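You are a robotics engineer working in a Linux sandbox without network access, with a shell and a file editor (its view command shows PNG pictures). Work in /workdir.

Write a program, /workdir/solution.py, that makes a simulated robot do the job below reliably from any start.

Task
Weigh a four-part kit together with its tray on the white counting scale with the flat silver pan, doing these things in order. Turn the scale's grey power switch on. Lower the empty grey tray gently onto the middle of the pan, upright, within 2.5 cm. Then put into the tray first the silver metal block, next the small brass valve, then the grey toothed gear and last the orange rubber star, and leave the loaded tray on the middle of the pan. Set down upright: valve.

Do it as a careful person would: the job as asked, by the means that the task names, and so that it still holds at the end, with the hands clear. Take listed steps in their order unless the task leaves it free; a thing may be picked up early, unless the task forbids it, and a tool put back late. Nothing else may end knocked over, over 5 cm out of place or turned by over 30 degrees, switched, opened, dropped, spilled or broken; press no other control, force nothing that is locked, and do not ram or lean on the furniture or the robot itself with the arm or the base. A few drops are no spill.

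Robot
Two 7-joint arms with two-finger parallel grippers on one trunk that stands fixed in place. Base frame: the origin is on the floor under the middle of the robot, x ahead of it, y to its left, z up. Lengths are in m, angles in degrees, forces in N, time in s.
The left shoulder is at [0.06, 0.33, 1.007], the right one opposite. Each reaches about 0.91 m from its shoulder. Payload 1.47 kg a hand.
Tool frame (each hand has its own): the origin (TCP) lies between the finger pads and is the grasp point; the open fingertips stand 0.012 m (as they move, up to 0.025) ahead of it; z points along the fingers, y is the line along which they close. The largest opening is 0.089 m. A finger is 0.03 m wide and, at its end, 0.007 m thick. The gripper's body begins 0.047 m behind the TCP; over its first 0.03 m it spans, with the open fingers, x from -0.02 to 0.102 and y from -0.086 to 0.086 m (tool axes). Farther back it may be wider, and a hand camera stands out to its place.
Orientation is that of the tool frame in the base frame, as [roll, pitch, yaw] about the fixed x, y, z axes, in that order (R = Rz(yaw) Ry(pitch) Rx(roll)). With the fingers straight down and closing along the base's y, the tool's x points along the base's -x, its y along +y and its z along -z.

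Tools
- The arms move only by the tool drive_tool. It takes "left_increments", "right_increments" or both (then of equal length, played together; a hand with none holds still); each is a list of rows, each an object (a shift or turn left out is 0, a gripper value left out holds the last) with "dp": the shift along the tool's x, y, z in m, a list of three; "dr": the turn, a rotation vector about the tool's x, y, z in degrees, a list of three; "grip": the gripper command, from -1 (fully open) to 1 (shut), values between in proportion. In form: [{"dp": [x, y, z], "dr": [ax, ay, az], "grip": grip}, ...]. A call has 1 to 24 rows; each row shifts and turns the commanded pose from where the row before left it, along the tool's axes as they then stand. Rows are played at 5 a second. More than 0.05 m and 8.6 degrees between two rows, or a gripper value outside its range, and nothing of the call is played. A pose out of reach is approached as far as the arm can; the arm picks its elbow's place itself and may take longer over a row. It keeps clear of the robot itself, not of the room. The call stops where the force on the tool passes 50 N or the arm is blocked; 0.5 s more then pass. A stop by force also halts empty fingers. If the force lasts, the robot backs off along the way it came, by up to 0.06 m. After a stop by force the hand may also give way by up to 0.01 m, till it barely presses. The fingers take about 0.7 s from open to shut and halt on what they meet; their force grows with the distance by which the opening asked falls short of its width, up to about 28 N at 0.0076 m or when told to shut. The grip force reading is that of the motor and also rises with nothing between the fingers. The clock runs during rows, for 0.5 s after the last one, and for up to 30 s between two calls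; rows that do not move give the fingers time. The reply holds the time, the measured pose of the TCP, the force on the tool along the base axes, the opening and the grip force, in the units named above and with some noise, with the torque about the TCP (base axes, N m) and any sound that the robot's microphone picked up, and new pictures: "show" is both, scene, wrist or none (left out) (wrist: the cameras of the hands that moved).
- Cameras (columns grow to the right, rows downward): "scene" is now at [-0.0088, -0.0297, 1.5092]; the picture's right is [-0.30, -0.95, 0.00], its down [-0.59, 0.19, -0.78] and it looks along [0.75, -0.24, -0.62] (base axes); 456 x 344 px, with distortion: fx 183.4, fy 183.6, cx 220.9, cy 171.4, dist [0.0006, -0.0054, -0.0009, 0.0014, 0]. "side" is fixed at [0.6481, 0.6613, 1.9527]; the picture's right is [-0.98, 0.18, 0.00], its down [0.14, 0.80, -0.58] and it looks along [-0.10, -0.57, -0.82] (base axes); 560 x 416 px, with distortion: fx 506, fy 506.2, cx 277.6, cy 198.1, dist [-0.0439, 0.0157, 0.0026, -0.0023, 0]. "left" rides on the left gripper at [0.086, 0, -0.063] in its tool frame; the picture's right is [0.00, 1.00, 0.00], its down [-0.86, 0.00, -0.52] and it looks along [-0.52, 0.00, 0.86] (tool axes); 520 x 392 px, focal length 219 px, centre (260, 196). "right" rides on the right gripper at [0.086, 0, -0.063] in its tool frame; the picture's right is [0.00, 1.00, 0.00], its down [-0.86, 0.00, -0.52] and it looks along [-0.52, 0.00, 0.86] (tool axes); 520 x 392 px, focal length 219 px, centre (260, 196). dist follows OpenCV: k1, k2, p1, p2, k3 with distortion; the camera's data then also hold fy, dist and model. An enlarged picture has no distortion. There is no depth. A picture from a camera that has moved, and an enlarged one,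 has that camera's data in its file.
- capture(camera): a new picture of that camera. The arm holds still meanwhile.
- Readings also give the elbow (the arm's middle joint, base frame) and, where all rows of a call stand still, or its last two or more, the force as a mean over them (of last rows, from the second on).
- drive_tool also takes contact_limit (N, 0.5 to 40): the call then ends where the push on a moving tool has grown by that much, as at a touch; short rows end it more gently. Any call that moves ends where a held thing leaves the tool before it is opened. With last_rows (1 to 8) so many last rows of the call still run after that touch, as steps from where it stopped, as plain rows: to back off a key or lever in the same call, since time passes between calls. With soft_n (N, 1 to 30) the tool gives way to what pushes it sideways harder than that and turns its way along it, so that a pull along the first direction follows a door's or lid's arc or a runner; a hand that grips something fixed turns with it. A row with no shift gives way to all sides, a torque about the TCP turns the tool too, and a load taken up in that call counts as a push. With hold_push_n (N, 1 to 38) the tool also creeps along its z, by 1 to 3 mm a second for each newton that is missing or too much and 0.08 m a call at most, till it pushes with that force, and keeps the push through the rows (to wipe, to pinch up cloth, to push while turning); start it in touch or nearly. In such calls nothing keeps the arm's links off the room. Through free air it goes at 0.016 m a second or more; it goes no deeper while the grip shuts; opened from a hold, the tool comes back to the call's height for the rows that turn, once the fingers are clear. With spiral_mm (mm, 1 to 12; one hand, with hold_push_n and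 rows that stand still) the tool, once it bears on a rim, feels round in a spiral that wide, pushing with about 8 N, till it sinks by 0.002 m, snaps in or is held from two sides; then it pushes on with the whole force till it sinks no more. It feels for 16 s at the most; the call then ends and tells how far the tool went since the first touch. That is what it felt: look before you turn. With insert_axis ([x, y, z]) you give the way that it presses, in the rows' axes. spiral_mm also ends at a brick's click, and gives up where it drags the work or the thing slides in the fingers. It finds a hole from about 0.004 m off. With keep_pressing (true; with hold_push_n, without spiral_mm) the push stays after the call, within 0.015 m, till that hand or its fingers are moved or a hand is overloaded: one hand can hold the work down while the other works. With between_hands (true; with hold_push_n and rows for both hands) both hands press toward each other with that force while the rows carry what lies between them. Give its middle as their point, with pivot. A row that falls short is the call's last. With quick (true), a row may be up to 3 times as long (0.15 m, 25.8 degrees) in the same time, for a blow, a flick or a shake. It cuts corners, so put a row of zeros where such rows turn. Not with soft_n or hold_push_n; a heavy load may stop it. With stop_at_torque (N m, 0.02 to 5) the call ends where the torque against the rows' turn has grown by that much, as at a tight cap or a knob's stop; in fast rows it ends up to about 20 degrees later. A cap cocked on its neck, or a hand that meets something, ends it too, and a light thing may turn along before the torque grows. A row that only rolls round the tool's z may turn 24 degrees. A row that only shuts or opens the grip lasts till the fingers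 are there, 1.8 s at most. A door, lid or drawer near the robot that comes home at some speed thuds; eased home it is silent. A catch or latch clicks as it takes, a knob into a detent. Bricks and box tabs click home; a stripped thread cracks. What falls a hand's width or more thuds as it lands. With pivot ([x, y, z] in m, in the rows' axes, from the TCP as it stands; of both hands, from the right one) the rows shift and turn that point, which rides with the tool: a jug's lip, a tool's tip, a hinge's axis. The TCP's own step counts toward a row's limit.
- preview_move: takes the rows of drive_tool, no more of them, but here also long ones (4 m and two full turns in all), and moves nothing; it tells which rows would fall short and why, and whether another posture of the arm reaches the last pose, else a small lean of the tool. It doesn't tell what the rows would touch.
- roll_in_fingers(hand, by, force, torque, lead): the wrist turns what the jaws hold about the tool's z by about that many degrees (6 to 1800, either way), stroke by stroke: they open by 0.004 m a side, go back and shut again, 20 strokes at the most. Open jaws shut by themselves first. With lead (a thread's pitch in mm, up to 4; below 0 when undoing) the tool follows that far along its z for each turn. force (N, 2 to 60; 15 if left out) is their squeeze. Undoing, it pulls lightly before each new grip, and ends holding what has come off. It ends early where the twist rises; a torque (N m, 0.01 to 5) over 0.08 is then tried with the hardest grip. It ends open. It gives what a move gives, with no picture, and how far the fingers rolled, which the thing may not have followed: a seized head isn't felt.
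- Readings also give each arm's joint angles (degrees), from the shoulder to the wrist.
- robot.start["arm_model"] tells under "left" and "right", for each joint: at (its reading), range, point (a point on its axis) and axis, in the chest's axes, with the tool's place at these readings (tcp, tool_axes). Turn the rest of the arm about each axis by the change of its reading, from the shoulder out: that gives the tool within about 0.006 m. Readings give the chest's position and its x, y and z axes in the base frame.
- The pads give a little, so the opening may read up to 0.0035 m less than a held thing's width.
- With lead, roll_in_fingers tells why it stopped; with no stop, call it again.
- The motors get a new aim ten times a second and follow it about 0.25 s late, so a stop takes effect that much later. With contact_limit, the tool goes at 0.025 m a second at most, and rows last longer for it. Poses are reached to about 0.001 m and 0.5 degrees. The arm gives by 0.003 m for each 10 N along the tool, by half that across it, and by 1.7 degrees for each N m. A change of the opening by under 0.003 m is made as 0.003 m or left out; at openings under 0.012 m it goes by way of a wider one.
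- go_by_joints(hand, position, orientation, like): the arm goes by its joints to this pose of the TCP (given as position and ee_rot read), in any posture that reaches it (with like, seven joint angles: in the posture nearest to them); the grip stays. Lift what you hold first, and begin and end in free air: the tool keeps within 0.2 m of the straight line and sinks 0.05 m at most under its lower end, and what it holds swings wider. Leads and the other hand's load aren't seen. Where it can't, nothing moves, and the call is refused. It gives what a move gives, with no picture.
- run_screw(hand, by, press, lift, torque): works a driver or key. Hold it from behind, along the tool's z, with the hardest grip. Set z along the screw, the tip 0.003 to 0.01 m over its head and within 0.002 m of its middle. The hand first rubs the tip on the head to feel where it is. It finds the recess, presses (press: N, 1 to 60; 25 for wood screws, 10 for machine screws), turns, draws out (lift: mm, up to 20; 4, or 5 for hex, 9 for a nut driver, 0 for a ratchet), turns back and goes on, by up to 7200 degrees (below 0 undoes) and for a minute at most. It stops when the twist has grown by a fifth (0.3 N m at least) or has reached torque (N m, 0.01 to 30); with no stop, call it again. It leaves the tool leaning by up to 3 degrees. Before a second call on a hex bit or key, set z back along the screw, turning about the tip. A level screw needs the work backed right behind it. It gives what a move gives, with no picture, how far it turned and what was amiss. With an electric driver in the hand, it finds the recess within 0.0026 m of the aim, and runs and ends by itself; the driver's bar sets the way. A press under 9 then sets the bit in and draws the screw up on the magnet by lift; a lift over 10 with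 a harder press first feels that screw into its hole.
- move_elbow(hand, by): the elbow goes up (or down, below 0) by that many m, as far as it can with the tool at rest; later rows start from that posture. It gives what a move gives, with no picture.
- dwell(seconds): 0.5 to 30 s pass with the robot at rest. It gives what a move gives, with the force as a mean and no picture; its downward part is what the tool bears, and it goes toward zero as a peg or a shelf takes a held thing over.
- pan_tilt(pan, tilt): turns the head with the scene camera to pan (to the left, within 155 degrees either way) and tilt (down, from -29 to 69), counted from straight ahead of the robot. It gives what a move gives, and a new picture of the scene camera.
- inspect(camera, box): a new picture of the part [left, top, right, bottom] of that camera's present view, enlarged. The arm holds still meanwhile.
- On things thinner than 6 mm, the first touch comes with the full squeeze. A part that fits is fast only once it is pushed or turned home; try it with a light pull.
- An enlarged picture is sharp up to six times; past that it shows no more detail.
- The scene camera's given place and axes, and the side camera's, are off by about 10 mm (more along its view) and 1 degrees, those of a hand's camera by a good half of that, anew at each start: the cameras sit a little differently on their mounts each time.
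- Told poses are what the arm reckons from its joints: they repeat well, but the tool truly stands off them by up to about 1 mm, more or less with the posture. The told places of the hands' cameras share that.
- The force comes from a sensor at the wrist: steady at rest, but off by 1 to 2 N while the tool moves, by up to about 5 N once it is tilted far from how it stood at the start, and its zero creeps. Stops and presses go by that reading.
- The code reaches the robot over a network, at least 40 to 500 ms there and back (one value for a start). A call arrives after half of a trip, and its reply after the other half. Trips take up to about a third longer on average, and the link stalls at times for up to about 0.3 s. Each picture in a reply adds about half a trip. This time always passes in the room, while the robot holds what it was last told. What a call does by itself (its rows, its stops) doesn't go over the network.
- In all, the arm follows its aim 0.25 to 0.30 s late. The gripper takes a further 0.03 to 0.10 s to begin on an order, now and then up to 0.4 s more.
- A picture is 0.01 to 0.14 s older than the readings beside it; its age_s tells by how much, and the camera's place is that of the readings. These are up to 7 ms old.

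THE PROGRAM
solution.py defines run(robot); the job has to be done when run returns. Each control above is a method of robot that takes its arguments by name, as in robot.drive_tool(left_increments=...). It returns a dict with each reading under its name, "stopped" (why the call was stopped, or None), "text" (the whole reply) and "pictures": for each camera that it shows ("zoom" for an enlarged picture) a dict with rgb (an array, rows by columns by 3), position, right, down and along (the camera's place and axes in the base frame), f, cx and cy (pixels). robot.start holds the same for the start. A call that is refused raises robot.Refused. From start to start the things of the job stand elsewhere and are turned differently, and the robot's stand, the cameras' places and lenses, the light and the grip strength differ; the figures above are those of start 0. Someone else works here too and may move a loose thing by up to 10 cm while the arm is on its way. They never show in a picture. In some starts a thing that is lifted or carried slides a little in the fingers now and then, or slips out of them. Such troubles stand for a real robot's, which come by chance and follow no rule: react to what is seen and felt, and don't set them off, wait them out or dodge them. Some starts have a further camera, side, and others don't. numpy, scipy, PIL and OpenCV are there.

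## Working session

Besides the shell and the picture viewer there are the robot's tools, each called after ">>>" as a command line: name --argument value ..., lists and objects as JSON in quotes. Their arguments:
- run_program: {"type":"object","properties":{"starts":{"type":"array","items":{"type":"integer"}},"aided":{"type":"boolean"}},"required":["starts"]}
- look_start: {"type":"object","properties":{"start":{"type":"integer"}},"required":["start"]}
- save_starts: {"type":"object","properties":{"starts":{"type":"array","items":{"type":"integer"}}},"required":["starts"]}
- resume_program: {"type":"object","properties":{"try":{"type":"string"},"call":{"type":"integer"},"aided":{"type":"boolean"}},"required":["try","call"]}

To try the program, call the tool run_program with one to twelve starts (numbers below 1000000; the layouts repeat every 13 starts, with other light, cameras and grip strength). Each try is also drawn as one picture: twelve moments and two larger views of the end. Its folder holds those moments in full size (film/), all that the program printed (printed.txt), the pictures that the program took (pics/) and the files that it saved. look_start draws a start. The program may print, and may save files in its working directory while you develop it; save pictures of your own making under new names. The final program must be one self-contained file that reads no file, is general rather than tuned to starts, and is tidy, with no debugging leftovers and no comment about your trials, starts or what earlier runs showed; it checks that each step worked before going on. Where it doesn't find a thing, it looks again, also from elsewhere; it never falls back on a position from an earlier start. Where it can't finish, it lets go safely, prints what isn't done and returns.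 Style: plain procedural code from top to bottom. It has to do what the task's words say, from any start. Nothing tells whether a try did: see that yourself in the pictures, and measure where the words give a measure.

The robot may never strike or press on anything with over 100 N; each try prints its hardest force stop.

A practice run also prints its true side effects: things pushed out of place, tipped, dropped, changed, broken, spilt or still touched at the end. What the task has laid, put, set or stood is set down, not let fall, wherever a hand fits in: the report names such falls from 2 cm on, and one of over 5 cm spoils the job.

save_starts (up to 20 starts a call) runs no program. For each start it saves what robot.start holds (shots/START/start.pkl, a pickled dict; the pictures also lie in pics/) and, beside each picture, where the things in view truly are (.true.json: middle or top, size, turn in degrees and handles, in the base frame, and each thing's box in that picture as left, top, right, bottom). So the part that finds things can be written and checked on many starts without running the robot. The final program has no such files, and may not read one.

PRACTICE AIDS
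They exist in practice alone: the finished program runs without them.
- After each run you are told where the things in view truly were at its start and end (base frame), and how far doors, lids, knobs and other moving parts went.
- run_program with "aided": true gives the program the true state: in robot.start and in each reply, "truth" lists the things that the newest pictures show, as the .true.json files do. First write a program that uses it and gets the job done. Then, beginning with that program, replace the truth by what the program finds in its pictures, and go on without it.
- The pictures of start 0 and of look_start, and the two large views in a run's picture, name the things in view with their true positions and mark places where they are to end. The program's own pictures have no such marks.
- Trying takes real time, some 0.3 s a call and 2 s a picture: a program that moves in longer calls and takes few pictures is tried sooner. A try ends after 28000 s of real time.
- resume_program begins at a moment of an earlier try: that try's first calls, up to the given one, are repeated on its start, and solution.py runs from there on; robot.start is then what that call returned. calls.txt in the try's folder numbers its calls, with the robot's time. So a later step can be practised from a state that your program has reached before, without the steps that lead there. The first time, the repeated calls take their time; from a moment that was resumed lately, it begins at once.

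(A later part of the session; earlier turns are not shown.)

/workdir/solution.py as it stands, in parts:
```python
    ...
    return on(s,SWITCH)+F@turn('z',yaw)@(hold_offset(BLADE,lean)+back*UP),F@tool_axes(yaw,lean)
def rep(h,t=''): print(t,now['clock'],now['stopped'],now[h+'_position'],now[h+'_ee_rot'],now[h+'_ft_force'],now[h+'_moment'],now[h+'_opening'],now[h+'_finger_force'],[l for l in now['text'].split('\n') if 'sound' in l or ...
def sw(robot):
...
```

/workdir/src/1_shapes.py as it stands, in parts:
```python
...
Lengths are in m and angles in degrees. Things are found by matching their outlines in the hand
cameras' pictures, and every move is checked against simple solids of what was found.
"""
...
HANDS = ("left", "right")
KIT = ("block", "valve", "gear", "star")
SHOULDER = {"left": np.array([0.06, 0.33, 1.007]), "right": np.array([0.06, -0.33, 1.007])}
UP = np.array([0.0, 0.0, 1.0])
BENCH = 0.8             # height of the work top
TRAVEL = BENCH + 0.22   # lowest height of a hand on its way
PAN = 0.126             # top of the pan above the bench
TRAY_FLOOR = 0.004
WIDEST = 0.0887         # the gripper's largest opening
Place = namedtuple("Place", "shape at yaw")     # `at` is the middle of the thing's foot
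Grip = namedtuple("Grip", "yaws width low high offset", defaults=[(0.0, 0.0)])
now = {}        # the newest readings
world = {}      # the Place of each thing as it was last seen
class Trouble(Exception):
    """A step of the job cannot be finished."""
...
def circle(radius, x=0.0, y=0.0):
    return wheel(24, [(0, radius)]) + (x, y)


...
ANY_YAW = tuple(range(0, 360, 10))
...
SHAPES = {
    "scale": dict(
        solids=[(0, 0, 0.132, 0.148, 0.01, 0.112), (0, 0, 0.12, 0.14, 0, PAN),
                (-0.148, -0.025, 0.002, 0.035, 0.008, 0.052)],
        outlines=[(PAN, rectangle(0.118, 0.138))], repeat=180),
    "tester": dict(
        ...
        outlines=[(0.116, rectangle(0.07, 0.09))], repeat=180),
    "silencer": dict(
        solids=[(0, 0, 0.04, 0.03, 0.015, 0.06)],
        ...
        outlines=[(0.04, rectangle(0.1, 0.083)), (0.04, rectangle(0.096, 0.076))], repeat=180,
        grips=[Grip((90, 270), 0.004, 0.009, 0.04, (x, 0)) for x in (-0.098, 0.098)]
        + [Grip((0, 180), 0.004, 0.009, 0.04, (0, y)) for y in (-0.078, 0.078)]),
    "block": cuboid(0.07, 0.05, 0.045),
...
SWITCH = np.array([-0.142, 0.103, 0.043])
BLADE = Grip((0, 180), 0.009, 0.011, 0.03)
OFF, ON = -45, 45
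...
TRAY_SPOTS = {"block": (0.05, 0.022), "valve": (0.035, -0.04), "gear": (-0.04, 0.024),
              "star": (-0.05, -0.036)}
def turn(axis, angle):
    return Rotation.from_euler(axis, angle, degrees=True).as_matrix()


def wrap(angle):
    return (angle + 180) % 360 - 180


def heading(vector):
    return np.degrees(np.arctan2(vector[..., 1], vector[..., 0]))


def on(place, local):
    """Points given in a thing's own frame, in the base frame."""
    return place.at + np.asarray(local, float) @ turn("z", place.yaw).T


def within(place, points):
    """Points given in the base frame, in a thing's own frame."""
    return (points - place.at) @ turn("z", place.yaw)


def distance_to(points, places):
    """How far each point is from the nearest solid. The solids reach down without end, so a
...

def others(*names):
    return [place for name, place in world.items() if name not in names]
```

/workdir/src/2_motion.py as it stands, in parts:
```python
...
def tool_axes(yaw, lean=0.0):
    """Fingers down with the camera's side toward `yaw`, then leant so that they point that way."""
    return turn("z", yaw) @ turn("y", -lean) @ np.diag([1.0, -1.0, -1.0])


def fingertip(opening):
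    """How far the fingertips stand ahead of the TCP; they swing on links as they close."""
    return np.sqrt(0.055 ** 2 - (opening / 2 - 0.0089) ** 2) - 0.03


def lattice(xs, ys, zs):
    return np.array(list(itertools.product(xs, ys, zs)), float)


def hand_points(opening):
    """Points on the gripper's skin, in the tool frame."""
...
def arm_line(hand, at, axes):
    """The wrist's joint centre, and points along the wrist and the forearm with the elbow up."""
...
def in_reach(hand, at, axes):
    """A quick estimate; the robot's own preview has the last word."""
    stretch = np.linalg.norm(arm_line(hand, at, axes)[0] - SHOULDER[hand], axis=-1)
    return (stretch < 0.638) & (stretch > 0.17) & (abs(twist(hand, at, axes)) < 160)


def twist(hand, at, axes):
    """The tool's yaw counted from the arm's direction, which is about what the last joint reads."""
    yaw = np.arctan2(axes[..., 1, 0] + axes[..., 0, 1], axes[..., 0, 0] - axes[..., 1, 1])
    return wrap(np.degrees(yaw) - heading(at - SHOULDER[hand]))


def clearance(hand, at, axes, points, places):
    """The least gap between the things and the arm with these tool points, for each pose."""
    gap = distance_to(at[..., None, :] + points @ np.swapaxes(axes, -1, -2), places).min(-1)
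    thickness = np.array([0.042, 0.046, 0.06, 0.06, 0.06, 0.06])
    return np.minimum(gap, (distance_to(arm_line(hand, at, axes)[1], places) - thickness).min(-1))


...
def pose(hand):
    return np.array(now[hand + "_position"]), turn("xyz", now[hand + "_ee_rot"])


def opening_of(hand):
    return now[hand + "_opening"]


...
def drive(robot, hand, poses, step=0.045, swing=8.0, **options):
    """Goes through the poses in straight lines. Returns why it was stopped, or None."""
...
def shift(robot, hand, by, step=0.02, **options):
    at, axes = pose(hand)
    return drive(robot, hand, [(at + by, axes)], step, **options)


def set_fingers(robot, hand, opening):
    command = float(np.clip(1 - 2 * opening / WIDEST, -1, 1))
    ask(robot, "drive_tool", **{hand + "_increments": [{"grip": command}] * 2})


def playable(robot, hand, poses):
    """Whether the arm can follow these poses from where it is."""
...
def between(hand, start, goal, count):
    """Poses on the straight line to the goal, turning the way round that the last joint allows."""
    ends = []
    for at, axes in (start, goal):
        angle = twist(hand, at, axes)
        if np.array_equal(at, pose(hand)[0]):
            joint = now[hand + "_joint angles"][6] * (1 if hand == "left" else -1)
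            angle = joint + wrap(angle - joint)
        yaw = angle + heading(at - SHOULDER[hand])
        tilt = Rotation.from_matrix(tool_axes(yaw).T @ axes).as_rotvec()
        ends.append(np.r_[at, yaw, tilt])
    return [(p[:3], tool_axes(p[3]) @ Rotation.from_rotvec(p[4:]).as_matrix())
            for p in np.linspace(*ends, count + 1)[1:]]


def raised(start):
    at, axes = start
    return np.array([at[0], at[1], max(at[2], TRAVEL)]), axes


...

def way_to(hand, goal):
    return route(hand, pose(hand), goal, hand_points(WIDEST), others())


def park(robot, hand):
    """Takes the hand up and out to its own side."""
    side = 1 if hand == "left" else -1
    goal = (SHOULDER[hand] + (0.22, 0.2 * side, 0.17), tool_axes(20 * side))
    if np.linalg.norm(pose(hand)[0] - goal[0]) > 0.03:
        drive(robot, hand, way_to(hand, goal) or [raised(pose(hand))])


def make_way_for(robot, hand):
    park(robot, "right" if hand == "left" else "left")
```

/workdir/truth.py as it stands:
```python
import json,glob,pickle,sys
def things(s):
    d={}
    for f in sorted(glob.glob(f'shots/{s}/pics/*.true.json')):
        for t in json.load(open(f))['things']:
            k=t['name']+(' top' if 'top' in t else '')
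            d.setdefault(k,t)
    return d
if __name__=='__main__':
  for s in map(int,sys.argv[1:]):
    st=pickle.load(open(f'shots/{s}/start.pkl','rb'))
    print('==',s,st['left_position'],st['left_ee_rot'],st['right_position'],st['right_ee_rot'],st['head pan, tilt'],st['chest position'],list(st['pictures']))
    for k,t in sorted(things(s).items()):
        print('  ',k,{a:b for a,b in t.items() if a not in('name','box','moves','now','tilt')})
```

View /workdir/v/m.png

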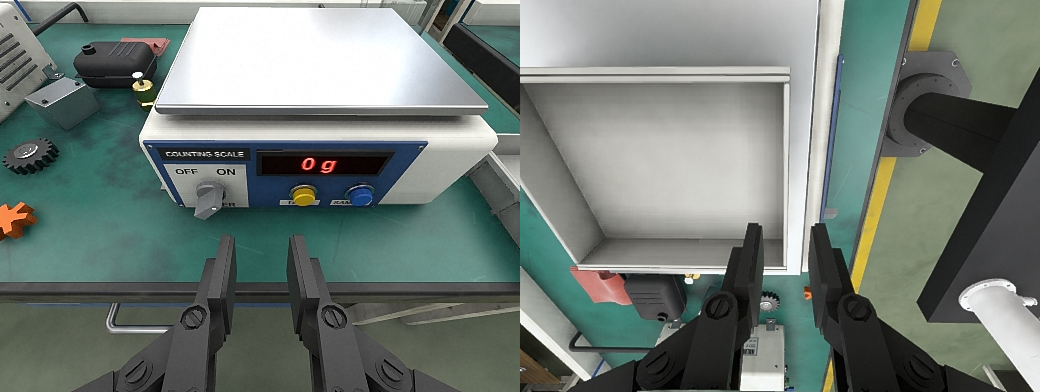

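```bash
cd /workdir; python3 - <<'E'
import re
s=open('src/1_shapes.py').read()
s=s.replace('''        grips=[Grip((90, 270), 0.004, 0.009, 0.04, (x, 0)) for x in (-0.098, 0.098)]
        + [Grip((0, 180), 0.004, 0.009, 0.04, (0, y)) for y in (-0.078, 0.078)]),''','''        grips=[Grip((yaw,), 0.004, 0.009, 0.04, (x, 0)) for x in (-0.098, 0.098) for yaw in (90, 270)]
        + [Grip((yaw,), 0.004, 0.009, 0.04, (0, y)) for y in (-0.078, 0.078) for yaw in (0, 180)]),''')
s=s.replace('BLADE = Grip((0, 180), 0.009,','BLADE = Grip((0, 180), 0.012,')
s=s.replace('''def others(*names):
    return [place for name, place in world.items() if name not in names]
''','''def top_of(place):
    return place.at[2] + max(solid[-1] for solid in SHAPES[place.shape]["solids"])


def others(name=None, above=0.0):
    """Everything but the named thing that stands out over the given height."""
    return [place for key, place in world.items() if key != name and top_of(place) > above + 0.003]
''')
s=s.replace('''    return Rotation.from_euler(axis, angle, degrees=True).as_matrix()
''','''    return Rotation.from_euler(axis, angle, degrees=True).as_matrix()
''')
s=s.replace('''    return place.at + np.asarray(local, float) @ turn("z", place.yaw).T
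''','''    return place.at + turn("z", place.yaw) @ local if np.ndim(local) == 1 else \\
        place.at + np.asarray(local) @ turn("z", place.yaw).T
''') if False else s
open('src/1_shapes.py','w').write(s)
s=open('src/2_motion.py').read()
a=s.index('def raised(start)');b=s.index('def way_to')
s=s[:a]+'''def raised(start, height=TRAVEL):
    at, axes = start
    return np.array([at[0], at[1], max(at[2], height)]), axes


def route(hand, start, goal, points, places):
    """Poses from start up, across and down to the goal, going higher or drawing in toward the
    robot where something is in the way. None if there is no such way."""
    for pull, rise in itertools.product((0, 0.2, 0.4), (0, 0.02, 0.04, 0.06)):
        first, last = raised(start, TRAVEL + rise), raised(goal, TRAVEL + rise)
        at, axes = between(hand, first, last, 2)[0]
        via = (at + pull * (SHOULDER[hand] - at) * (1, 1, 0), axes)
        at, axes = map(np.array, zip(first, *between(hand, first, via, 12), *between(hand, via, last, 12)))
        gaps = clearance(hand, at, axes, points, places)
        tall = clearance(hand, at, axes, points, [p for p in places if top_of(p) > TRAVEL])
        if gaps.min() > min(0.022, tall[0] - 0.002, tall[-1] - 0.002):
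            return [first] + between(hand, first, via, 2) + between(hand, via, last, 2) + [goal]
    return None


'''+s[b:]
s=s.replace('''        if np.array_equal(at, pose(hand)[0]):''','''        if np.allclose(axes, pose(hand)[1]) and np.allclose(at[:2], pose(hand)[0][:2]):''')
open('src/2_motion.py','w').write(s)
E
cat > src/3_vision.py <<'E'
# ---------------------------------------------------------------- pictures

CAMERA = np.array([0.086, 0.0, -0.063])     # a hand camera's place in the tool frame
GAZE = np.array([-0.38, 0.0, 0.925])        # the middle of what it sees past the fingers
mounts = {}                                 # each hand camera's measured shift and turn


def as_view(picture, camera):
    """A picture with its camera's data and a mask of where it shows the room, not the hand."""
    view = dict(camera=camera, rgb=picture["rgb"], position=np.array(picture["position"]),
                axes=np.column_stack([picture[key] for key in ("right", "down", "along")]),
                lens=np.array([[picture["f"], 0, picture["cx"] - 0.5],
                               [0, picture.get("fy", picture["f"]), picture["cy"] - 0.5], [0, 0, 1]]),
                mask=np.ones(picture["rgb"].shape[:2], np.uint8))
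    if "dist" in picture:
        view["rgb"] = cv2.undistort(view["rgb"], view["lens"], np.array(picture["dist"]))
    if camera in HANDS:
        at, axes = pose(camera)
        points = hand_points(opening_of(camera))
        points = points[(points[:, 2] > -0.065) & (points[:, 0] < 0.03) & (abs(points[:, 1]) >= opening_of(camera) / 2)]
        for side in (1, -1):
            pixels = project(view, at + points[side * points[:, 1] > 0] @ axes.T)
            cv2.fillConvexPoly(view["mask"], cv2.convexHull(pixels.astype(np.int32)), 0)
        view["mask"][-30:] = 0
        view["mask"] = cv2.erode(view["mask"], np.ones((21, 21), np.uint8))
    return view


def camera_pose(view, mount=None):
    mount = mounts.get(view["camera"], np.zeros(6)) if mount is None else mount
    return (view["position"] + view["axes"] @ mount[:3],
            view["axes"] @ Rotation.from_rotvec(mount[3:]).as_matrix())


def project(view, points):
    position, axes = camera_pose(view)
    pixels = (points - position) @ axes @ view["lens"].T
    return pixels[..., :2] / pixels[..., 2:].clip(1e-3)


def flattened(view, corner, across, down, size):
    """The picture redrawn on a plane, pixel (i, j) at corner + i * across + j * down, and a mask
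    of where it is seen."""
    position, axes = camera_pose(view)
    to_picture = view["lens"] @ axes.T @ np.column_stack([across, down, corner - position])
    image = cv2.warpPerspective(view["rgb"], to_picture, size, flags=cv2.WARP_INVERSE_MAP | cv2.INTER_CUBIC,
                                borderMode=cv2.BORDER_REPLICATE)
    seen = cv2.warpPerspective(view["mask"], to_picture, size, flags=cv2.WARP_INVERSE_MAP)
    depth = to_picture[2, 0] * np.arange(size[0]) + to_picture[2, 1] * np.arange(size[1])[:, None]
    return image, (seen > 0) & (depth + to_picture[2, 2] > 0.02)


def photograph(robot, camera):
    return as_view(ask(robot, "capture", camera=camera)["pictures"][camera], camera)


def look_at(robot, hand, target, eye, yaw):
    """A view of the target from as near to `eye` and `yaw` as the hand can go, or None."""
    inward = (SHOULDER[hand] - eye) * (1, 1, 0) / np.linalg.norm((SHOULDER[hand] - eye)[:2])
    options = lattice(np.arange(0, 0.36, 0.04), np.arange(-120, 121, 20), np.arange(0, 71, 10))
    eyes = eye + options[:, :1] * inward
    axes = tool_axes(yaw + options[:, 1], options[:, 2])
    at = eyes - axes @ CAMERA
    sight = (target - eyes) / np.linalg.norm(target - eyes, axis=1, keepdims=True)
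    askew = np.degrees(np.arccos(((axes @ GAZE) * sight).sum(1).clip(-1, 1)))
    cost = options[:, 0] / 0.04 + abs(options[:, 1]) / 30 + (askew / 12) ** 2
    usable = (askew < 30) & in_reach(hand, at, axes) & (at[:, 2] > BENCH + 0.09)
    usable &= clearance(hand, at, axes, hand_points(WIDEST), others()) > 0.04
    if usable.any():
        make_way_for(robot, hand)
    for k in [k for k in np.argsort(cost) if usable[k]][:12]:
        way = way_to(hand, (at[k], axes[k]))
        if way and playable(robot, hand, way):
            drive(robot, hand, way)
            return photograph(robot, hand)
    return None


def landmarks(view):
    """Rays to the corners and marks in a view, in the camera's axes, and their descriptions."""
    position, axes = camera_pose(view)
    corner, steps = np.r_[position[:2] - 0.4, BENCH + 0.02], 0.0008 * np.eye(3)[:2]
    image, seen = flattened(view, corner, *steps, (1000, 1000))
    sift = cv2.SIFT_create(1200, contrastThreshold=0.02, enable_precise_upscale=True)
    found = sift.detect(image, cv2.erode(seen.astype(np.uint8), np.ones((11, 11), np.uint8)))
    upright = {p.pt: cv2.KeyPoint(*p.pt, p.size, 0, p.response, p.octave) for p in found if p.size < 12}
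    found, descriptions = sift.compute(image, list(upright.values()))
    rays = (corner + np.array([p.pt for p in found]).reshape(-1, 2) @ steps - position) @ axes
    return rays / np.linalg.norm(rays, axis=1, keepdims=True), descriptions


def calibrate(views):
    """Measures how the hand cameras truly sit: rays to the same mark must meet."""
    views = [view for view in views if view["camera"] in HANDS]
    marks = [landmarks(view) for view in views]
    pairs, rays = [], []
    for i, j in itertools.combinations(range(len(views)), 2):
        apart = np.linalg.norm(views[i]["position"] - views[j]["position"])
        if 0.03 < apart < 0.5 and min(len(marks[i][0]), len(marks[j][0])) > 1:
            for best, second in cv2.BFMatcher().knnMatch(marks[i][1], marks[j][1], k=2):
                if best.distance < 0.75 * second.distance:
                    pairs.append((i, j))
                    rays.append((marks[i][0][best.queryIdx], marks[j][0][best.trainIdx]))
    if len(pairs) < 100:
        raise Trouble("the hand cameras see too little to be calibrated")
    pairs, rays = np.array(pairs), np.array(rays)

    def misses(values, keep):
        mount = dict(zip(HANDS, values.reshape(2, 6)))
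        positions, axes = map(np.array, zip(*[camera_pose(v, mount[v["camera"]]) for v in views]))
        a, b = np.einsum("nkij,nkj->kni", axes[pairs[keep]], rays[keep])
        base = positions[pairs[keep, 1]] - positions[pairs[keep, 0]]
        spread = np.sqrt((np.cross(a, base) ** 2 + np.cross(b, base) ** 2).sum(1))
        return (np.cross(a, b) * base).sum(1) / spread

    values = np.zeros(12)
    for limit in (0.04, 0.015, 0.005):
        keep = abs(misses(values, slice(None))) < limit
        values = least_squares(lambda v: np.r_[misses(v, keep), 0.1 * v], values, loss="cauchy",
                               f_scale=limit / 4, x_scale=0.01).x
    mounts.update(zip(HANDS, values.reshape(2, 6)))


E
cat > src/4_find.py <<'E'
# ---------------------------------------------------------------- finding things

def locate(name, views, around=None, reach=0.13):
    pass


E
cat > src/5_task.py <<'E'
# ---------------------------------------------------------------- looking over the bench

# Views in the scale's frame: hand, target on the bench, the camera's place, the tool's yaw.
SURVEY = [("right", (0.0, -0.3), (-0.03, -0.3, 0.38), 0),
          ("right", (-0.08, -0.22), (-0.17, -0.28, 0.36), -80),
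          ("right", (-0.12, 0.0), (-0.27, -0.05, 0.3), 0),
          ("right", (-0.08, 0.18), (-0.16, 0.12, 0.34), 100),
          ("right", (0.0, 0.28), (-0.02, 0.24, 0.35), 20),
          ("left", (-0.16, 0.58), (-0.25, 0.56, 0.33), 0),
          ("left", (-0.12, 0.4), (-0.2, 0.38, 0.33), 80),
          ("left", (0.03, 0.32), (0.06, 0.3, 0.33), 0),
          ("left", (-0.04, 0.28), (-0.08, 0.24, 0.33), -100),
          ("left", (-0.13, 0.15), (-0.25, 0.17, 0.3), 0)]


def survey(robot):
    views = [as_view(picture, camera) for camera, picture in robot.start["pictures"].items()]
    find_machines(robot, views)
    for hand, target, eye, yaw in SURVEY:
        scale = world["scale"]
        views.append(look_at(robot, hand, on(scale, (*target, 0)), on(scale, eye), scale.yaw + yaw))
    views = [view for view in views if view and view["camera"] in HANDS]
    calibrate(views)
    for name in ("scale", "tester"):
        if not locate(name, views, world[name].at, 0.04):
            raise Trouble("the %s is not seen clearly" % name)
    for name in ("silencer", "tray") + KIT:
        locate(name, views)


def close_views(robot, target, count):
    """Views of a place from several sides, by the nearer hand."""
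    hand = min(HANDS, key=lambda h: np.linalg.norm(target - SHOULDER[h]))
    outward = heading(target - SHOULDER[hand])
    views = [look_at(robot, hand, target, target + turn("z", outward) @ eye, outward + yaw)
             for eye, yaw in [((0, 0, 0.29), 0), ((-0.1, 0.08, 0.29), 40), ((-0.1, -0.08, 0.29), -40)][:count]]
    return [view for view in views if view]


def search(robot, name):
    """Looks for a thing where it was last, and then all over the bench."""
    scale = world["scale"]
    targets = [world.pop(name).at] if name in world else []
    targets += [on(scale, spot) for spot in ((-0.05, 0.3, 0), (0, 0, PAN), (-0.19, 0, 0), (0, -0.3, 0),
                                             (-0.18, 0.6, 0), (0.2, 0.3, 0))]
    for target in targets:
        if locate(name, close_views(robot, target, 3), target, 0.3):
            return
    raise Trouble("the %s was not found" % name)


# ---------------------------------------------------------------- planning a pick and a put

Plan = namedtuple("Plan", "cost hand grip opening pick put goal")
LEANS = (0, 8, 16, 24, 32, 40, 48, -8, -16)


def hold_offset(grip, lean):
    """From the foot of what is gripped to the TCP, for a tool with yaw 0: the pads reach down as
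    far as they may, and the part of them that bears is centred on the thing."""
    pad = lattice(np.linspace(-0.015, 0.015, 16), [0], fingertip(grip.width) - np.linspace(0, 0.03, 16))
    pad = pad @ tool_axes(0, lean).T
    height = grip.low - pad[:, 2].min()
    return np.array([-pad[pad[:, 2] + height <= grip.high, 0].mean(), 0, height])


def hold_poses(feet, yaws, grip, grip_yaws, lean):
    """Tool poses that hold things with these feet and yaws."""
    at = feet + turn("z", yaws) @ (*grip.offset, 0) + turn("z", yaws + grip_yaws) @ hold_offset(grip, lean)
    return at, tool_axes(yaws + grip_yaws, lean)


def skin_points(shape):
    """Points round the sides of a thing, in its own frame."""
    points = []
    for x, y, half_x, half_y, radius, top in SHAPES[shape]["solids"]:
        rim = circle(radius, x, y)[::2] if radius else lattice(
            np.linspace(x - half_x, x + half_x, 4), np.linspace(y - half_y, y + half_y, 4), [0])[:, :2]
        points.append(np.column_stack([rim, np.zeros(len(rim))]))
    return np.vstack(points)


def crowding(gap, roomy=0.014):
    """The cost of passing something closely; no pass at all under 2 mm."""
    return np.where(gap < 0.002, np.inf, 14 * (1 - gap / roomy).clip(0) ** 2)


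def strain(hand, at, axes):
    """The cost of poses near the end of the arm's reach or of its last joint."""
    lifted = np.column_stack([at[:, :2], np.maximum(at[:, 2] + 0.05, TRAVEL)])
    stretch = np.linalg.norm(arm_line(hand, lifted, axes)[0] - SHOULDER[hand], axis=-1)
    cost = ((stretch - 0.6).clip(0) / 0.02) ** 2 + (twist(hand, at, axes) / 110) ** 4
    return np.where(in_reach(hand, at, axes) & in_reach(hand, lifted, axes), cost, np.inf)


def best_poses(hand, at, axes, cost, points, places, count):
    """The cheapest few of these poses as (cost, index), with their crowding added."""
    cost = cost + strain(hand, at, axes)
    rated = []
    for batch in np.array_split(np.argsort(cost), len(cost) // 300 + 1):
        batch = batch[np.isfinite(cost[batch])]
        if not len(batch) or (len(rated) == count and cost[batch[0]] > rated[-1][0]):
            break
        total = cost[batch] + crowding(clearance(hand, at[batch], axes[batch], points, places))
        rated = sorted(rated + [pair for pair in zip(total, batch) if np.isfinite(pair[0])])[:count]
    return rated


def plans_for(name, hand, spots):
    """Ways for this hand to take the thing and set it down at one of the spots, which are given as
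    arrays of feet, yaws and costs."""
    thing = world[name]
    feet, yaws, spot_costs = spots
    by_pick, by_put = others(name, thing.at[2]), others(name, feet[0, 2])
    skin = feet[:, None] + skin_points(thing.shape) @ turn("z", -yaws)
    spot_costs = spot_costs + crowding(distance_to(skin, by_put).min(1))
    plans = []
    for grip, lean in itertools.product(SHAPES[thing.shape]["grips"], LEANS):
        pick_at, pick_axes = hold_poses(thing.at, thing.yaw, grip, np.array(grip.yaws), lean)
        swing = abs(wrap(twist(hand, pick_at, pick_axes) - twist(hand, *pose(hand)))) / 200
        picks = []
        for room in (0.012, 0.006):
            opening = min(grip.width + 2 * room, WIDEST)
            tightness = 0.04 / (opening - grip.width)
            picks += [(cost + tightness, k, opening) for cost, k in
                      best_poses(hand, pick_at, pick_axes, swing, hand_points(opening), by_pick, 2)]
        if not picks:
            continue
        put_at, put_axes = hold_poses(feet, yaws, grip, grip.yaws[0], lean)
        puts = best_poses(hand, put_at, put_axes, spot_costs, hand_points(grip.width + LET_GO), by_put, 2)
        for (pick_cost, i, opening), (put_cost, j) in itertools.product(sorted(picks)[:2], puts):
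            goal = Place(thing.shape, feet[j], yaws[j] + grip.yaws[0] - grip.yaws[i])
            plans.append(Plan(pick_cost + put_cost + (lean / 16) ** 2, hand, grip, opening,
                              (pick_at[i], pick_axes[i]), (put_at[j], put_axes[j]), goal))
    return plans


def carrying_way(name, plan, start):
    """The way from `start` to just above where the plan sets the thing down."""
    at, axes = plan.pick
    load = (on(world[name], skin_points(world[name].shape)) - at) @ axes
    points = np.vstack([hand_points(plan.grip.width), load])
    return route(plan.hand, start, (plan.put[0] + 0.03 * UP, plan.put[1]), points, others(name))


def hover_pose(name, plan):
    """Where the hand stops for a last look, clear of whatever may have been moved under it."""
    return plan.pick[0] + (0.15 if name == "tray" else 0.075) * UP, plan.pick[1]


def choose_plan(robot, name, spots_for):
    """The cheapest plan that the arm can follow from where it is and the way to its start."""
    plans = [plan for hand in HANDS for plan in plans_for(name, hand, spots_for(name, hand))]
    for plan in sorted(plans, key=lambda plan: plan.cost)[:25]:
        hover = hover_pose(name, plan)
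        way = [hover] if is_near(plan.hand, hover) else way_to(plan.hand, hover)
        carry = way and carrying_way(name, plan, plan.pick)
        if carry:
            make_way_for(robot, plan.hand)
            if playable(robot, plan.hand, way + [plan.pick] + carry + [plan.put]):
                return plan, way
    return None, None


def is_near(hand, goal):
    at, axes = pose(hand)
    return np.linalg.norm(at - goal[0]) < 0.012 and Rotation.from_matrix(axes.T @ goal[1]).magnitude() < 0.25


def spot_grid(frame, height, xs, ys, yaws, wish, spread):
    """Feet, yaws and costs of a grid of spots in a thing's frame; the cost grows away from `wish`."""
    grid = lattice(xs, ys, yaws)
    cost = (np.linalg.norm(grid[:, :2] - wish, axis=1) / spread) ** 2
    return on(frame, grid * (1, 1, 0) + height * UP), frame.yaw + grid[:, 2], cost


def pan_spots(name, hand):
    feet, yaws, _ = spot_grid(world["scale"], PAN, [0], [0], range(0, 360, 90), (0, 0), 1)
    return feet, yaws, abs(wrap(yaws - world[name].yaw)) / 15


def tray_spots(name, hand):
    tray = world["tray"]
    wish = TRAY_SPOTS[name] * np.sign(within(tray, SHOULDER[hand])[:2]) * (-1, 1)
    return spot_grid(tray, TRAY_FLOOR, np.linspace(-0.07, 0.07, 21), np.linspace(-0.048, 0.048, 17),
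                     range(0, 360, 15), wish, 0.02)


def bench_spots(name, hand):
    """Open bench beside the scale, well away from its switch."""
    return spot_grid(world["scale"], 0, np.linspace(-0.18, 0.06, 13), np.linspace(0.27, 0.39, 7),
                     range(0, 360, 30), (-0.1, 0.31), 0.06)


# ---------------------------------------------------------------- picking and putting

LET_GO = 0.01       # how much wider the fingers open to let go


def holds(hand, grip):
    return now[hand + "_finger_force"] > 5 and 0.6 * grip.width < opening_of(hand) < grip.width + 0.01


def withdraw(robot, hand, opening):
    """Lets go and lifts the hand straight up."""
    set_fingers(robot, hand, opening)
    at, axes = pose(hand)
    drive(robot, hand, [(at + 0.045 * UP, axes)], 0.015)
    drive(robot, hand, [raised(pose(hand))])


def approach(robot, name, spots_for):
    """Brings a hand over the thing, following it if it has been moved. Returns the plan or None."""
    for _ in range(5):
        if name not in world:
            search(robot, name)
        plan, way = choose_plan(robot, name, spots_for)
        if plan is None:
            return None
        set_fingers(robot, plan.hand, plan.opening)
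        drive(robot, plan.hand, way)
        before, views = world[name], [photograph(robot, plan.hand)]
        if not locate(name, views, before.at):
            search(robot, name)
            continue
        disturbed = [other for other in list(world) if other != name and has_moved(other, views)]
        moved, repeat = world[name].at - before.at, SHAPES[before.shape]["repeat"] or 360
        turned = (world[name].yaw - before.yaw + repeat / 2) % repeat - repeat / 2
        if len(plan.grip.yaws) == len(ANY_YAW):
            turned = 0
        if np.linalg.norm(moved) < 0.004 and abs(turned) < 5 and world[name].shape == before.shape and not disturbed:
            spin, (at, axes) = turn("z", turned), plan.pick
            return plan._replace(pick=(world[name].at + spin @ (at - before.at), spin @ axes))
    raise Trouble("the %s does not stay in one place" % name)


def pick_up(robot, plan):
    hand, (at, axes) = plan.hand, plan.pick
    drive(robot, hand, [(np.r_[at[:2], min(pose(hand)[0][2], at[2] + 0.075)], axes)], 0.02)
    drive(robot, hand, [plan.pick], 0.005, contact_limit=5)
    if pose(hand)[0][2] < at[2] + 0.004:
        set_fingers(robot, hand, 0)
        if holds(hand, plan.grip):
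            return True
    withdraw(robot, hand, plan.opening)
    return False


def set_down(robot, plan):
    """Lowers what is held until it is felt to stand, and lets go."""
    hand, (at, axes) = plan.hand, plan.put
    for limit in (3, 6):
        if holds(hand, plan.grip) and pose(hand)[0][2] > at[2] + 0.003:
            drive(robot, hand, [(at - 0.006 * UP, axes)], 0.002, contact_limit=limit)
    withdraw(robot, hand, opening_of(hand) + LET_GO if holds(hand, plan.grip) else plan.grip.width)


def transfer(robot, name, spots_for):
    """One try at taking a thing to one of the spots. False if no hand has a way to do it."""
    plan = approach(robot, name, spots_for)
    if plan is None:
        return False
    hand = plan.hand
    if not pick_up(robot, plan):
        print("missed the", name)
        return True
    way = carrying_way(name, plan, (pose(hand)[0] + 0.01 * UP, pose(hand)[1]))
    shift(robot, hand, 0.01 * UP, 0.005)
    stopped = drive(robot, hand, way, 0.025, 6.0) if holds(hand, plan.grip) else "slipped"
    if not holds(hand, plan.grip):
        print("the", name, "slipped out of the fingers")
        world[name] = world[name]._replace(at=np.r_[pose(hand)[0][:2], BENCH])
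        withdraw(robot, hand, plan.grip.width)
        search(robot, name)
        return True
    set_down(robot, plan)
    world[name] = plan.goal
    set_fingers(robot, hand, WIDEST)
    view = look_at(robot, hand, plan.goal.at, plan.goal.at + 0.25 * UP, heading(plan.goal.at - SHOULDER[hand]))
    if not (view and locate(name, [view], plan.goal.at)):
        search(robot, name)
    return True


# ---------------------------------------------------------------- the steps of the job

def switch_pose(angle, yaw, lean, back=0.0):
    """The tool on the switch's blade, which is gripped like a part that stands on the panel."""
    scale = world["scale"]
    panel = turn("z", scale.yaw) @ turn("x", angle) @ turn("y", -90)
    offset = turn("z", yaw) @ hold_offset(BLADE, lean) + back * UP
    return on(scale, SWITCH) + panel @ offset, panel @ tool_axes(yaw, lean)


def switch_plans():
    """Ways to turn the switch as (cost, hand, yaw, lean), the cheapest first."""
    plans, points = [], hand_points(SWITCH_OPENING)
    for hand, (yaw, lean) in itertools.product(HANDS, ((0, -25), (0, -33), (0, -41), (180, 45), (180, 55), (180, 65))):
        poses = [switch_pose(angle, yaw, lean, back) for angle in range(OFF, ON + 1, 10) for back in (0, 0.03)]
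        at, axes = map(np.array, zip(*poses))
        gap = clearance(hand, at, axes, points, others("scale")).min()
        cost = crowding(gap - 0.003, 0.03) + strain(hand, at, axes).max() + (yaw + abs(lean + 33)) / 60
        if np.isfinite(cost):
            plans.append((cost, hand, yaw, lean))
    return sorted(plans)


SWITCH_OPENING = 0.028


def display_is_lit(robot, hand):
    """Looks at the front panel for the red digits of the display."""
    scale = world["scale"]
    view = look_at(robot, hand, on(scale, (-0.14, 0.04, 0.05)), on(scale, (-0.28, 0.05, 0.22)), scale.yaw)
    if view is None:
        return False
    axes = 0.001 * turn("z", scale.yaw)
    image, seen = flattened(view, on(scale, (-0.142, 0.045, 0.092)), -axes[:, 1], -axes[:, 2], (105, 26))
    red, green = image[seen].astype(float).T[:2]
    return (red > 1.5 * green + 50).sum() > 15


def switch_on(robot):
    for _ in range(4):
        for _, hand, yaw, lean in switch_plans():
            make_way_for(robot, hand)
            way = way_to(hand, switch_pose(OFF, yaw, lean, 0.03))
            arc = [switch_pose(angle, yaw, lean) for angle in range(OFF, ON + 6, 5)]
            if way and playable(robot, hand, way + arc[::3]):
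                break
        else:
            raise Trouble("the switch is out of reach")
        set_fingers(robot, hand, SWITCH_OPENING)
        drive(robot, hand, way)
        drive(robot, hand, arc[:1], 0.005, contact_limit=5)
        set_fingers(robot, hand, 0)
        if holds(hand, BLADE):
            drive(robot, hand, arc[1:-3])
            drive(robot, hand, arc[-3:], swing=1.5, stop_at_torque=0.3)
        set_fingers(robot, hand, SWITCH_OPENING)
        shift(robot, hand, turn("z", world["scale"].yaw) @ (-0.03, 0, 0), 0.01)
        withdraw(robot, hand, SWITCH_OPENING)
        set_fingers(robot, hand, WIDEST)
        if display_is_lit(robot, hand):
            return
    raise Trouble("the scale did not come on")


def is_placed(name):
    if name not in world or "tray" not in world:
        return False
    place = world[name]
    if name == "tray":
        return np.linalg.norm(place.at - on(world["scale"], PAN * UP)) < 0.012
    inside = abs(within(world["tray"], place.at)) < (0.09, 0.07, 0.01)
    return inside.all() and place.shape != "fallen valve"


def put_in_place(robot, name):
    for _ in range(6):
        if not transfer(robot, name, pan_spots if name == "tray" else tray_spots):
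            if name == "tray" or not transfer(robot, name, bench_spots):
                raise Trouble("no hand can take the " + name)
        if is_placed(name):
            return
    raise Trouble("the %s could not be put in its place" % name)


def run(robot):
    now.update(robot.start)
    world.clear()
    mounts.clear()
    try:
        survey(robot)
        switch_on(robot)
        for name in ("tray",) + KIT:
            put_in_place(robot, name)
        print("done")
    except Trouble as trouble:
        print("not done:", trouble)
    for hand in HANDS:
        park(robot, hand)
E
cat > dev_truth.py <<'E'


# ---- dev only
import pickle,time
TRUE={};LOG=[]
NAMES={'valve block':'block','poppet valve':'valve','hardened pump gear':'gear','coupling spider':'star','counting tray':'tray'}
def eat(r):
    for t in r.get('truth') or []:
        n=NAMES.get(t['name'])
        if n and 'centre' in t:
            p=Place(n,np.array(t['centre'][:2]+[t['foot_top_z'][0]]),t['yaw']+{'tray':90,'star':-12}.get(n,0))
            if n in TRUE and (np.linalg.norm(TRUE[n].at-p.at)>.003 or t['tilt']>3): print('   truth',now.get('clock'),n,p.at,t['yaw'],'tilt',t['tilt'])
            TRUE[n]=p
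        if t['name']=='scale pan' and 'top' in t:
            s=TRUE['scale']=Place('scale',np.array(t['top'][:2]+[.8]),t['yaw']+90)
            TRUE['tester']=Place('tester',on(s,(.04,.66,0)),s.yaw); TRUE['silencer']=Place('silencer',on(s,(.16,.32,0)),s.yaw+90)
_ask=ask
def ask(robot,control,**a):
    r=_ask(robot,control,**a)
    if r['pictures']: eat(r)
    heard=[l for l in r['text'].split('\n') if l.startswith('heard')]
    if r['stopped'] or heard:
        h='left' if 'left_increments' in a else 'right'
        print('   stop',r['clock'],h,str(r['stopped'])[:100],heard,r[h+'_position'],r[h+'_ft_force'],r[h+'_opening'])
    return r
_as_view=as_view
def as_view(p,c):
    v=_as_view(p,c);LOG.append(dict(view=v,clock=now['clock'],truth={k:tuple(x) for k,x in TRUE.items()},raw=now.get('truth')));return v
def find_machines(robot,views):
    for n in('scale','tester'):world[n]=TRUE[n]
def locate(name,views,around=None,reach=.13):
    if name in TRUE: world[name]=TRUE[name];return True
def has_moved(name,views):
    m=np.linalg.norm(world[name].at-TRUE[name].at)>.005;world[name]=TRUE[name];return m
_choose=choose_plan
def choose_plan(robot,name,sf):
    t=time.time();p,w=_choose(robot,name,sf)
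    if p: print(now['clock'],name,sf.__name__,p.hand,'cost %.1f open %.3f lean %.0f'%(p.cost,p.opening,np.degrees(np.arcsin(p.pick[1][2,0]))),'twist %.0f %.0f'%(twist(p.hand,*p.pick),twist(p.hand,*p.put)),within(world['scale'],p.goal.at).round(3),'%.1fs'%(time.time()-t))
    else: print(name,'no plan')
    return p,w
_pick=pick_up
def pick_up(robot,plan):
    r=_pick(robot,plan);print('   grip',r,opening_of(plan.hand),now[plan.hand+'_finger_force']);return r
_run=run
def run(robot):
    now.update(robot.start);eat(robot.start)
    try:_run(robot)
    finally:
        print({k:(v*[1000,1000,1000,57.3,57.3,57.3]).round(1).tolist() for k,v in mounts.items()})
        pickle.dump(dict(log=LOG,mounts=mounts),open('log.pkl','wb'))
E
cat > build.sh <<'E'
cd /workdir; cat src/[1-9]*.py $1 > solution.py; python3 -c "import solution" && wc -l solution.py
E
sh build.sh dev_truth.py
cat > sim.py <<'E'
# offline check of the planner on the saved layouts (no robot)
import sys,pickle,time,numpy as np
import solution as S
from truth import things
def setup(s):
    st=pickle.load(open(f'shots/{s}/start.pkl','rb'));S.now.update(st);S.TRUE.clear();S.eat({'truth':list(things(s).values())});S.world.clear();S.world.update(S.TRUE)
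def lean(p):return np.degrees(np.arcsin(p.pick[1][2,0]))
def play(verbose=True):
    out=[]
    sp=S.switch_plans();out.append('sw '+(' '.join('%.1f/%s/%d/%d'%(c,h[0],y,l) for c,h,y,l in sp[:2]) or 'NONE'))
    for n in('tray',)+S.KIT:
        f=S.pan_spots if n=='tray' else S.tray_spots
        P=sorted([p for h in S.HANDS for p in S.plans_for(n,h,f(n,h))],key=lambda p:p.cost)
        if not P: out.append(n+' NONE');S.world.pop(n);continue
        p=P[0];out.append('%s %s c%.1f l%.0f o%.0f'%(n,p.hand[0],p.cost,lean(p),p.opening*1000)+('' if S.carrying_way(n,p,p.pick) else ' NOWAY'));S.world[n]=p.goal
    return ' | '.join(out)
if __name__=='__main__':
    S.print=lambda *a:None
    for s in range(13):
        setup(s);t=time.time();print(s,play(),'%.1fs'%(time.time()-t))
E
python3 sim.py
```

```text
887 solution.py
0 sw 0.1/l/0/-33 0.1/r/0/-33 | tray r c2.6 l8 o28 | block l c7.2 l32 o74 | valve l c17.1 l24 o56 | gear l c13.5 l16 o83 | star l c22.2 l24 o65 1.3s
1 sw 2.6/l/0/-25 2.7/r/0/-25 | tray r c6.2 l24 o28 | block l c8.4 l32 o74 | valve r c17.6 l24 o56 | gear l c15.8 l24 o83 | star l c15.2 l32 o65 1.2s
2 sw NONE | tray r c2.5 l0 o28 | block r c4.1 l0 o89 | valve r c8.7 l16 o56 | gear r c6.8 l24 o83 | star r c35.6 l32 o65 1.8s
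3 sw 0.0/l/0/-33 0.1/l/0/-41 | tray r c2.5 l0 o28 | block r c2.7 l0 o74 | valve r c2.5 l0 o56 | gear r c4.2 l16 o83 | star r c10.8 l-8 o65 1.4s
4 sw 0.1/l/0/-33 0.2/r/0/-33 | tray r c2.4 l0 o28 | block NONE | valve l c4.8 l24 o56 | gear l c6.7 l32 o83 | star l c7.3 l24 o65 1.0s
5 sw 2.0/l/0/-25 2.1/r/0/-25 | tray r c2.6 l0 o28 | block l c7.5 l32 o89 | valve l c11.7 l24 o56 | gear l c4.6 l16 o83 | star l c20.4 l16 o65 1.3s
6 sw 0.0/l/0/-33 0.1/l/0/-41 | tray r c2.5 l0 o28 | block r c13.1 l24 o89 | valve r c7.5 l0 o56 | gear r c4.2 l0 o83 | star r c20.4 l8 o65 1.2s
7 sw 8.1/l/0/-25 8.7/l/0/-33 | tray r c2.4 l0 o28 | block r c16.2 l32 o62 | valve NONE | gear r c6.3 l-16 o83 | star r c7.9 l0 o65 1.3s
8 sw 0.1/l/0/-33 0.2/r/0/-33 | tray r c2.4 l0 o28 | block l c7.6 l24 o74 | valve l c8.6 l24 o56 | gear l c2.8 l8 o83 | star l c26.2 l24 o65 1.1s
9 sw 0.1/l/0/-33 0.1/r/0/-33 | tray r c2.8 l8 o28 | block l c5.3 l24 o74 | valve l c12.1 l24 o56 | gear l c9.6 l16 o71 | star l c26.0 l24 o65 1.4s
10 sw 0.1/l/0/-33 0.1/r/0/-33 | tray r c2.4 l0 o28 | block l c5.5 l24 o74 | valve l c12.1 l24 o56 | gear l c5.7 l8 o83 | star l c25.7 l24 o65 1.6s
11 sw 0.0/l/0/-33 0.2/l/0/-41 | tray r c2.5 l0 o28 | block r c4.7 l8 o62 | valve r c3.0 l-8 o56 | gear r c8.7 l32 o83 | star r c8.9 l0 o65 1.3s
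12 sw 0.1/l/0/-33 0.1/r/0/-33 | tray r c2.6 l0 o28 | block l c7.0 l24 o89 | valve l c17.3 l24 o56 | gear l c12.0 l32 o83 | star NONE 0.8s
```

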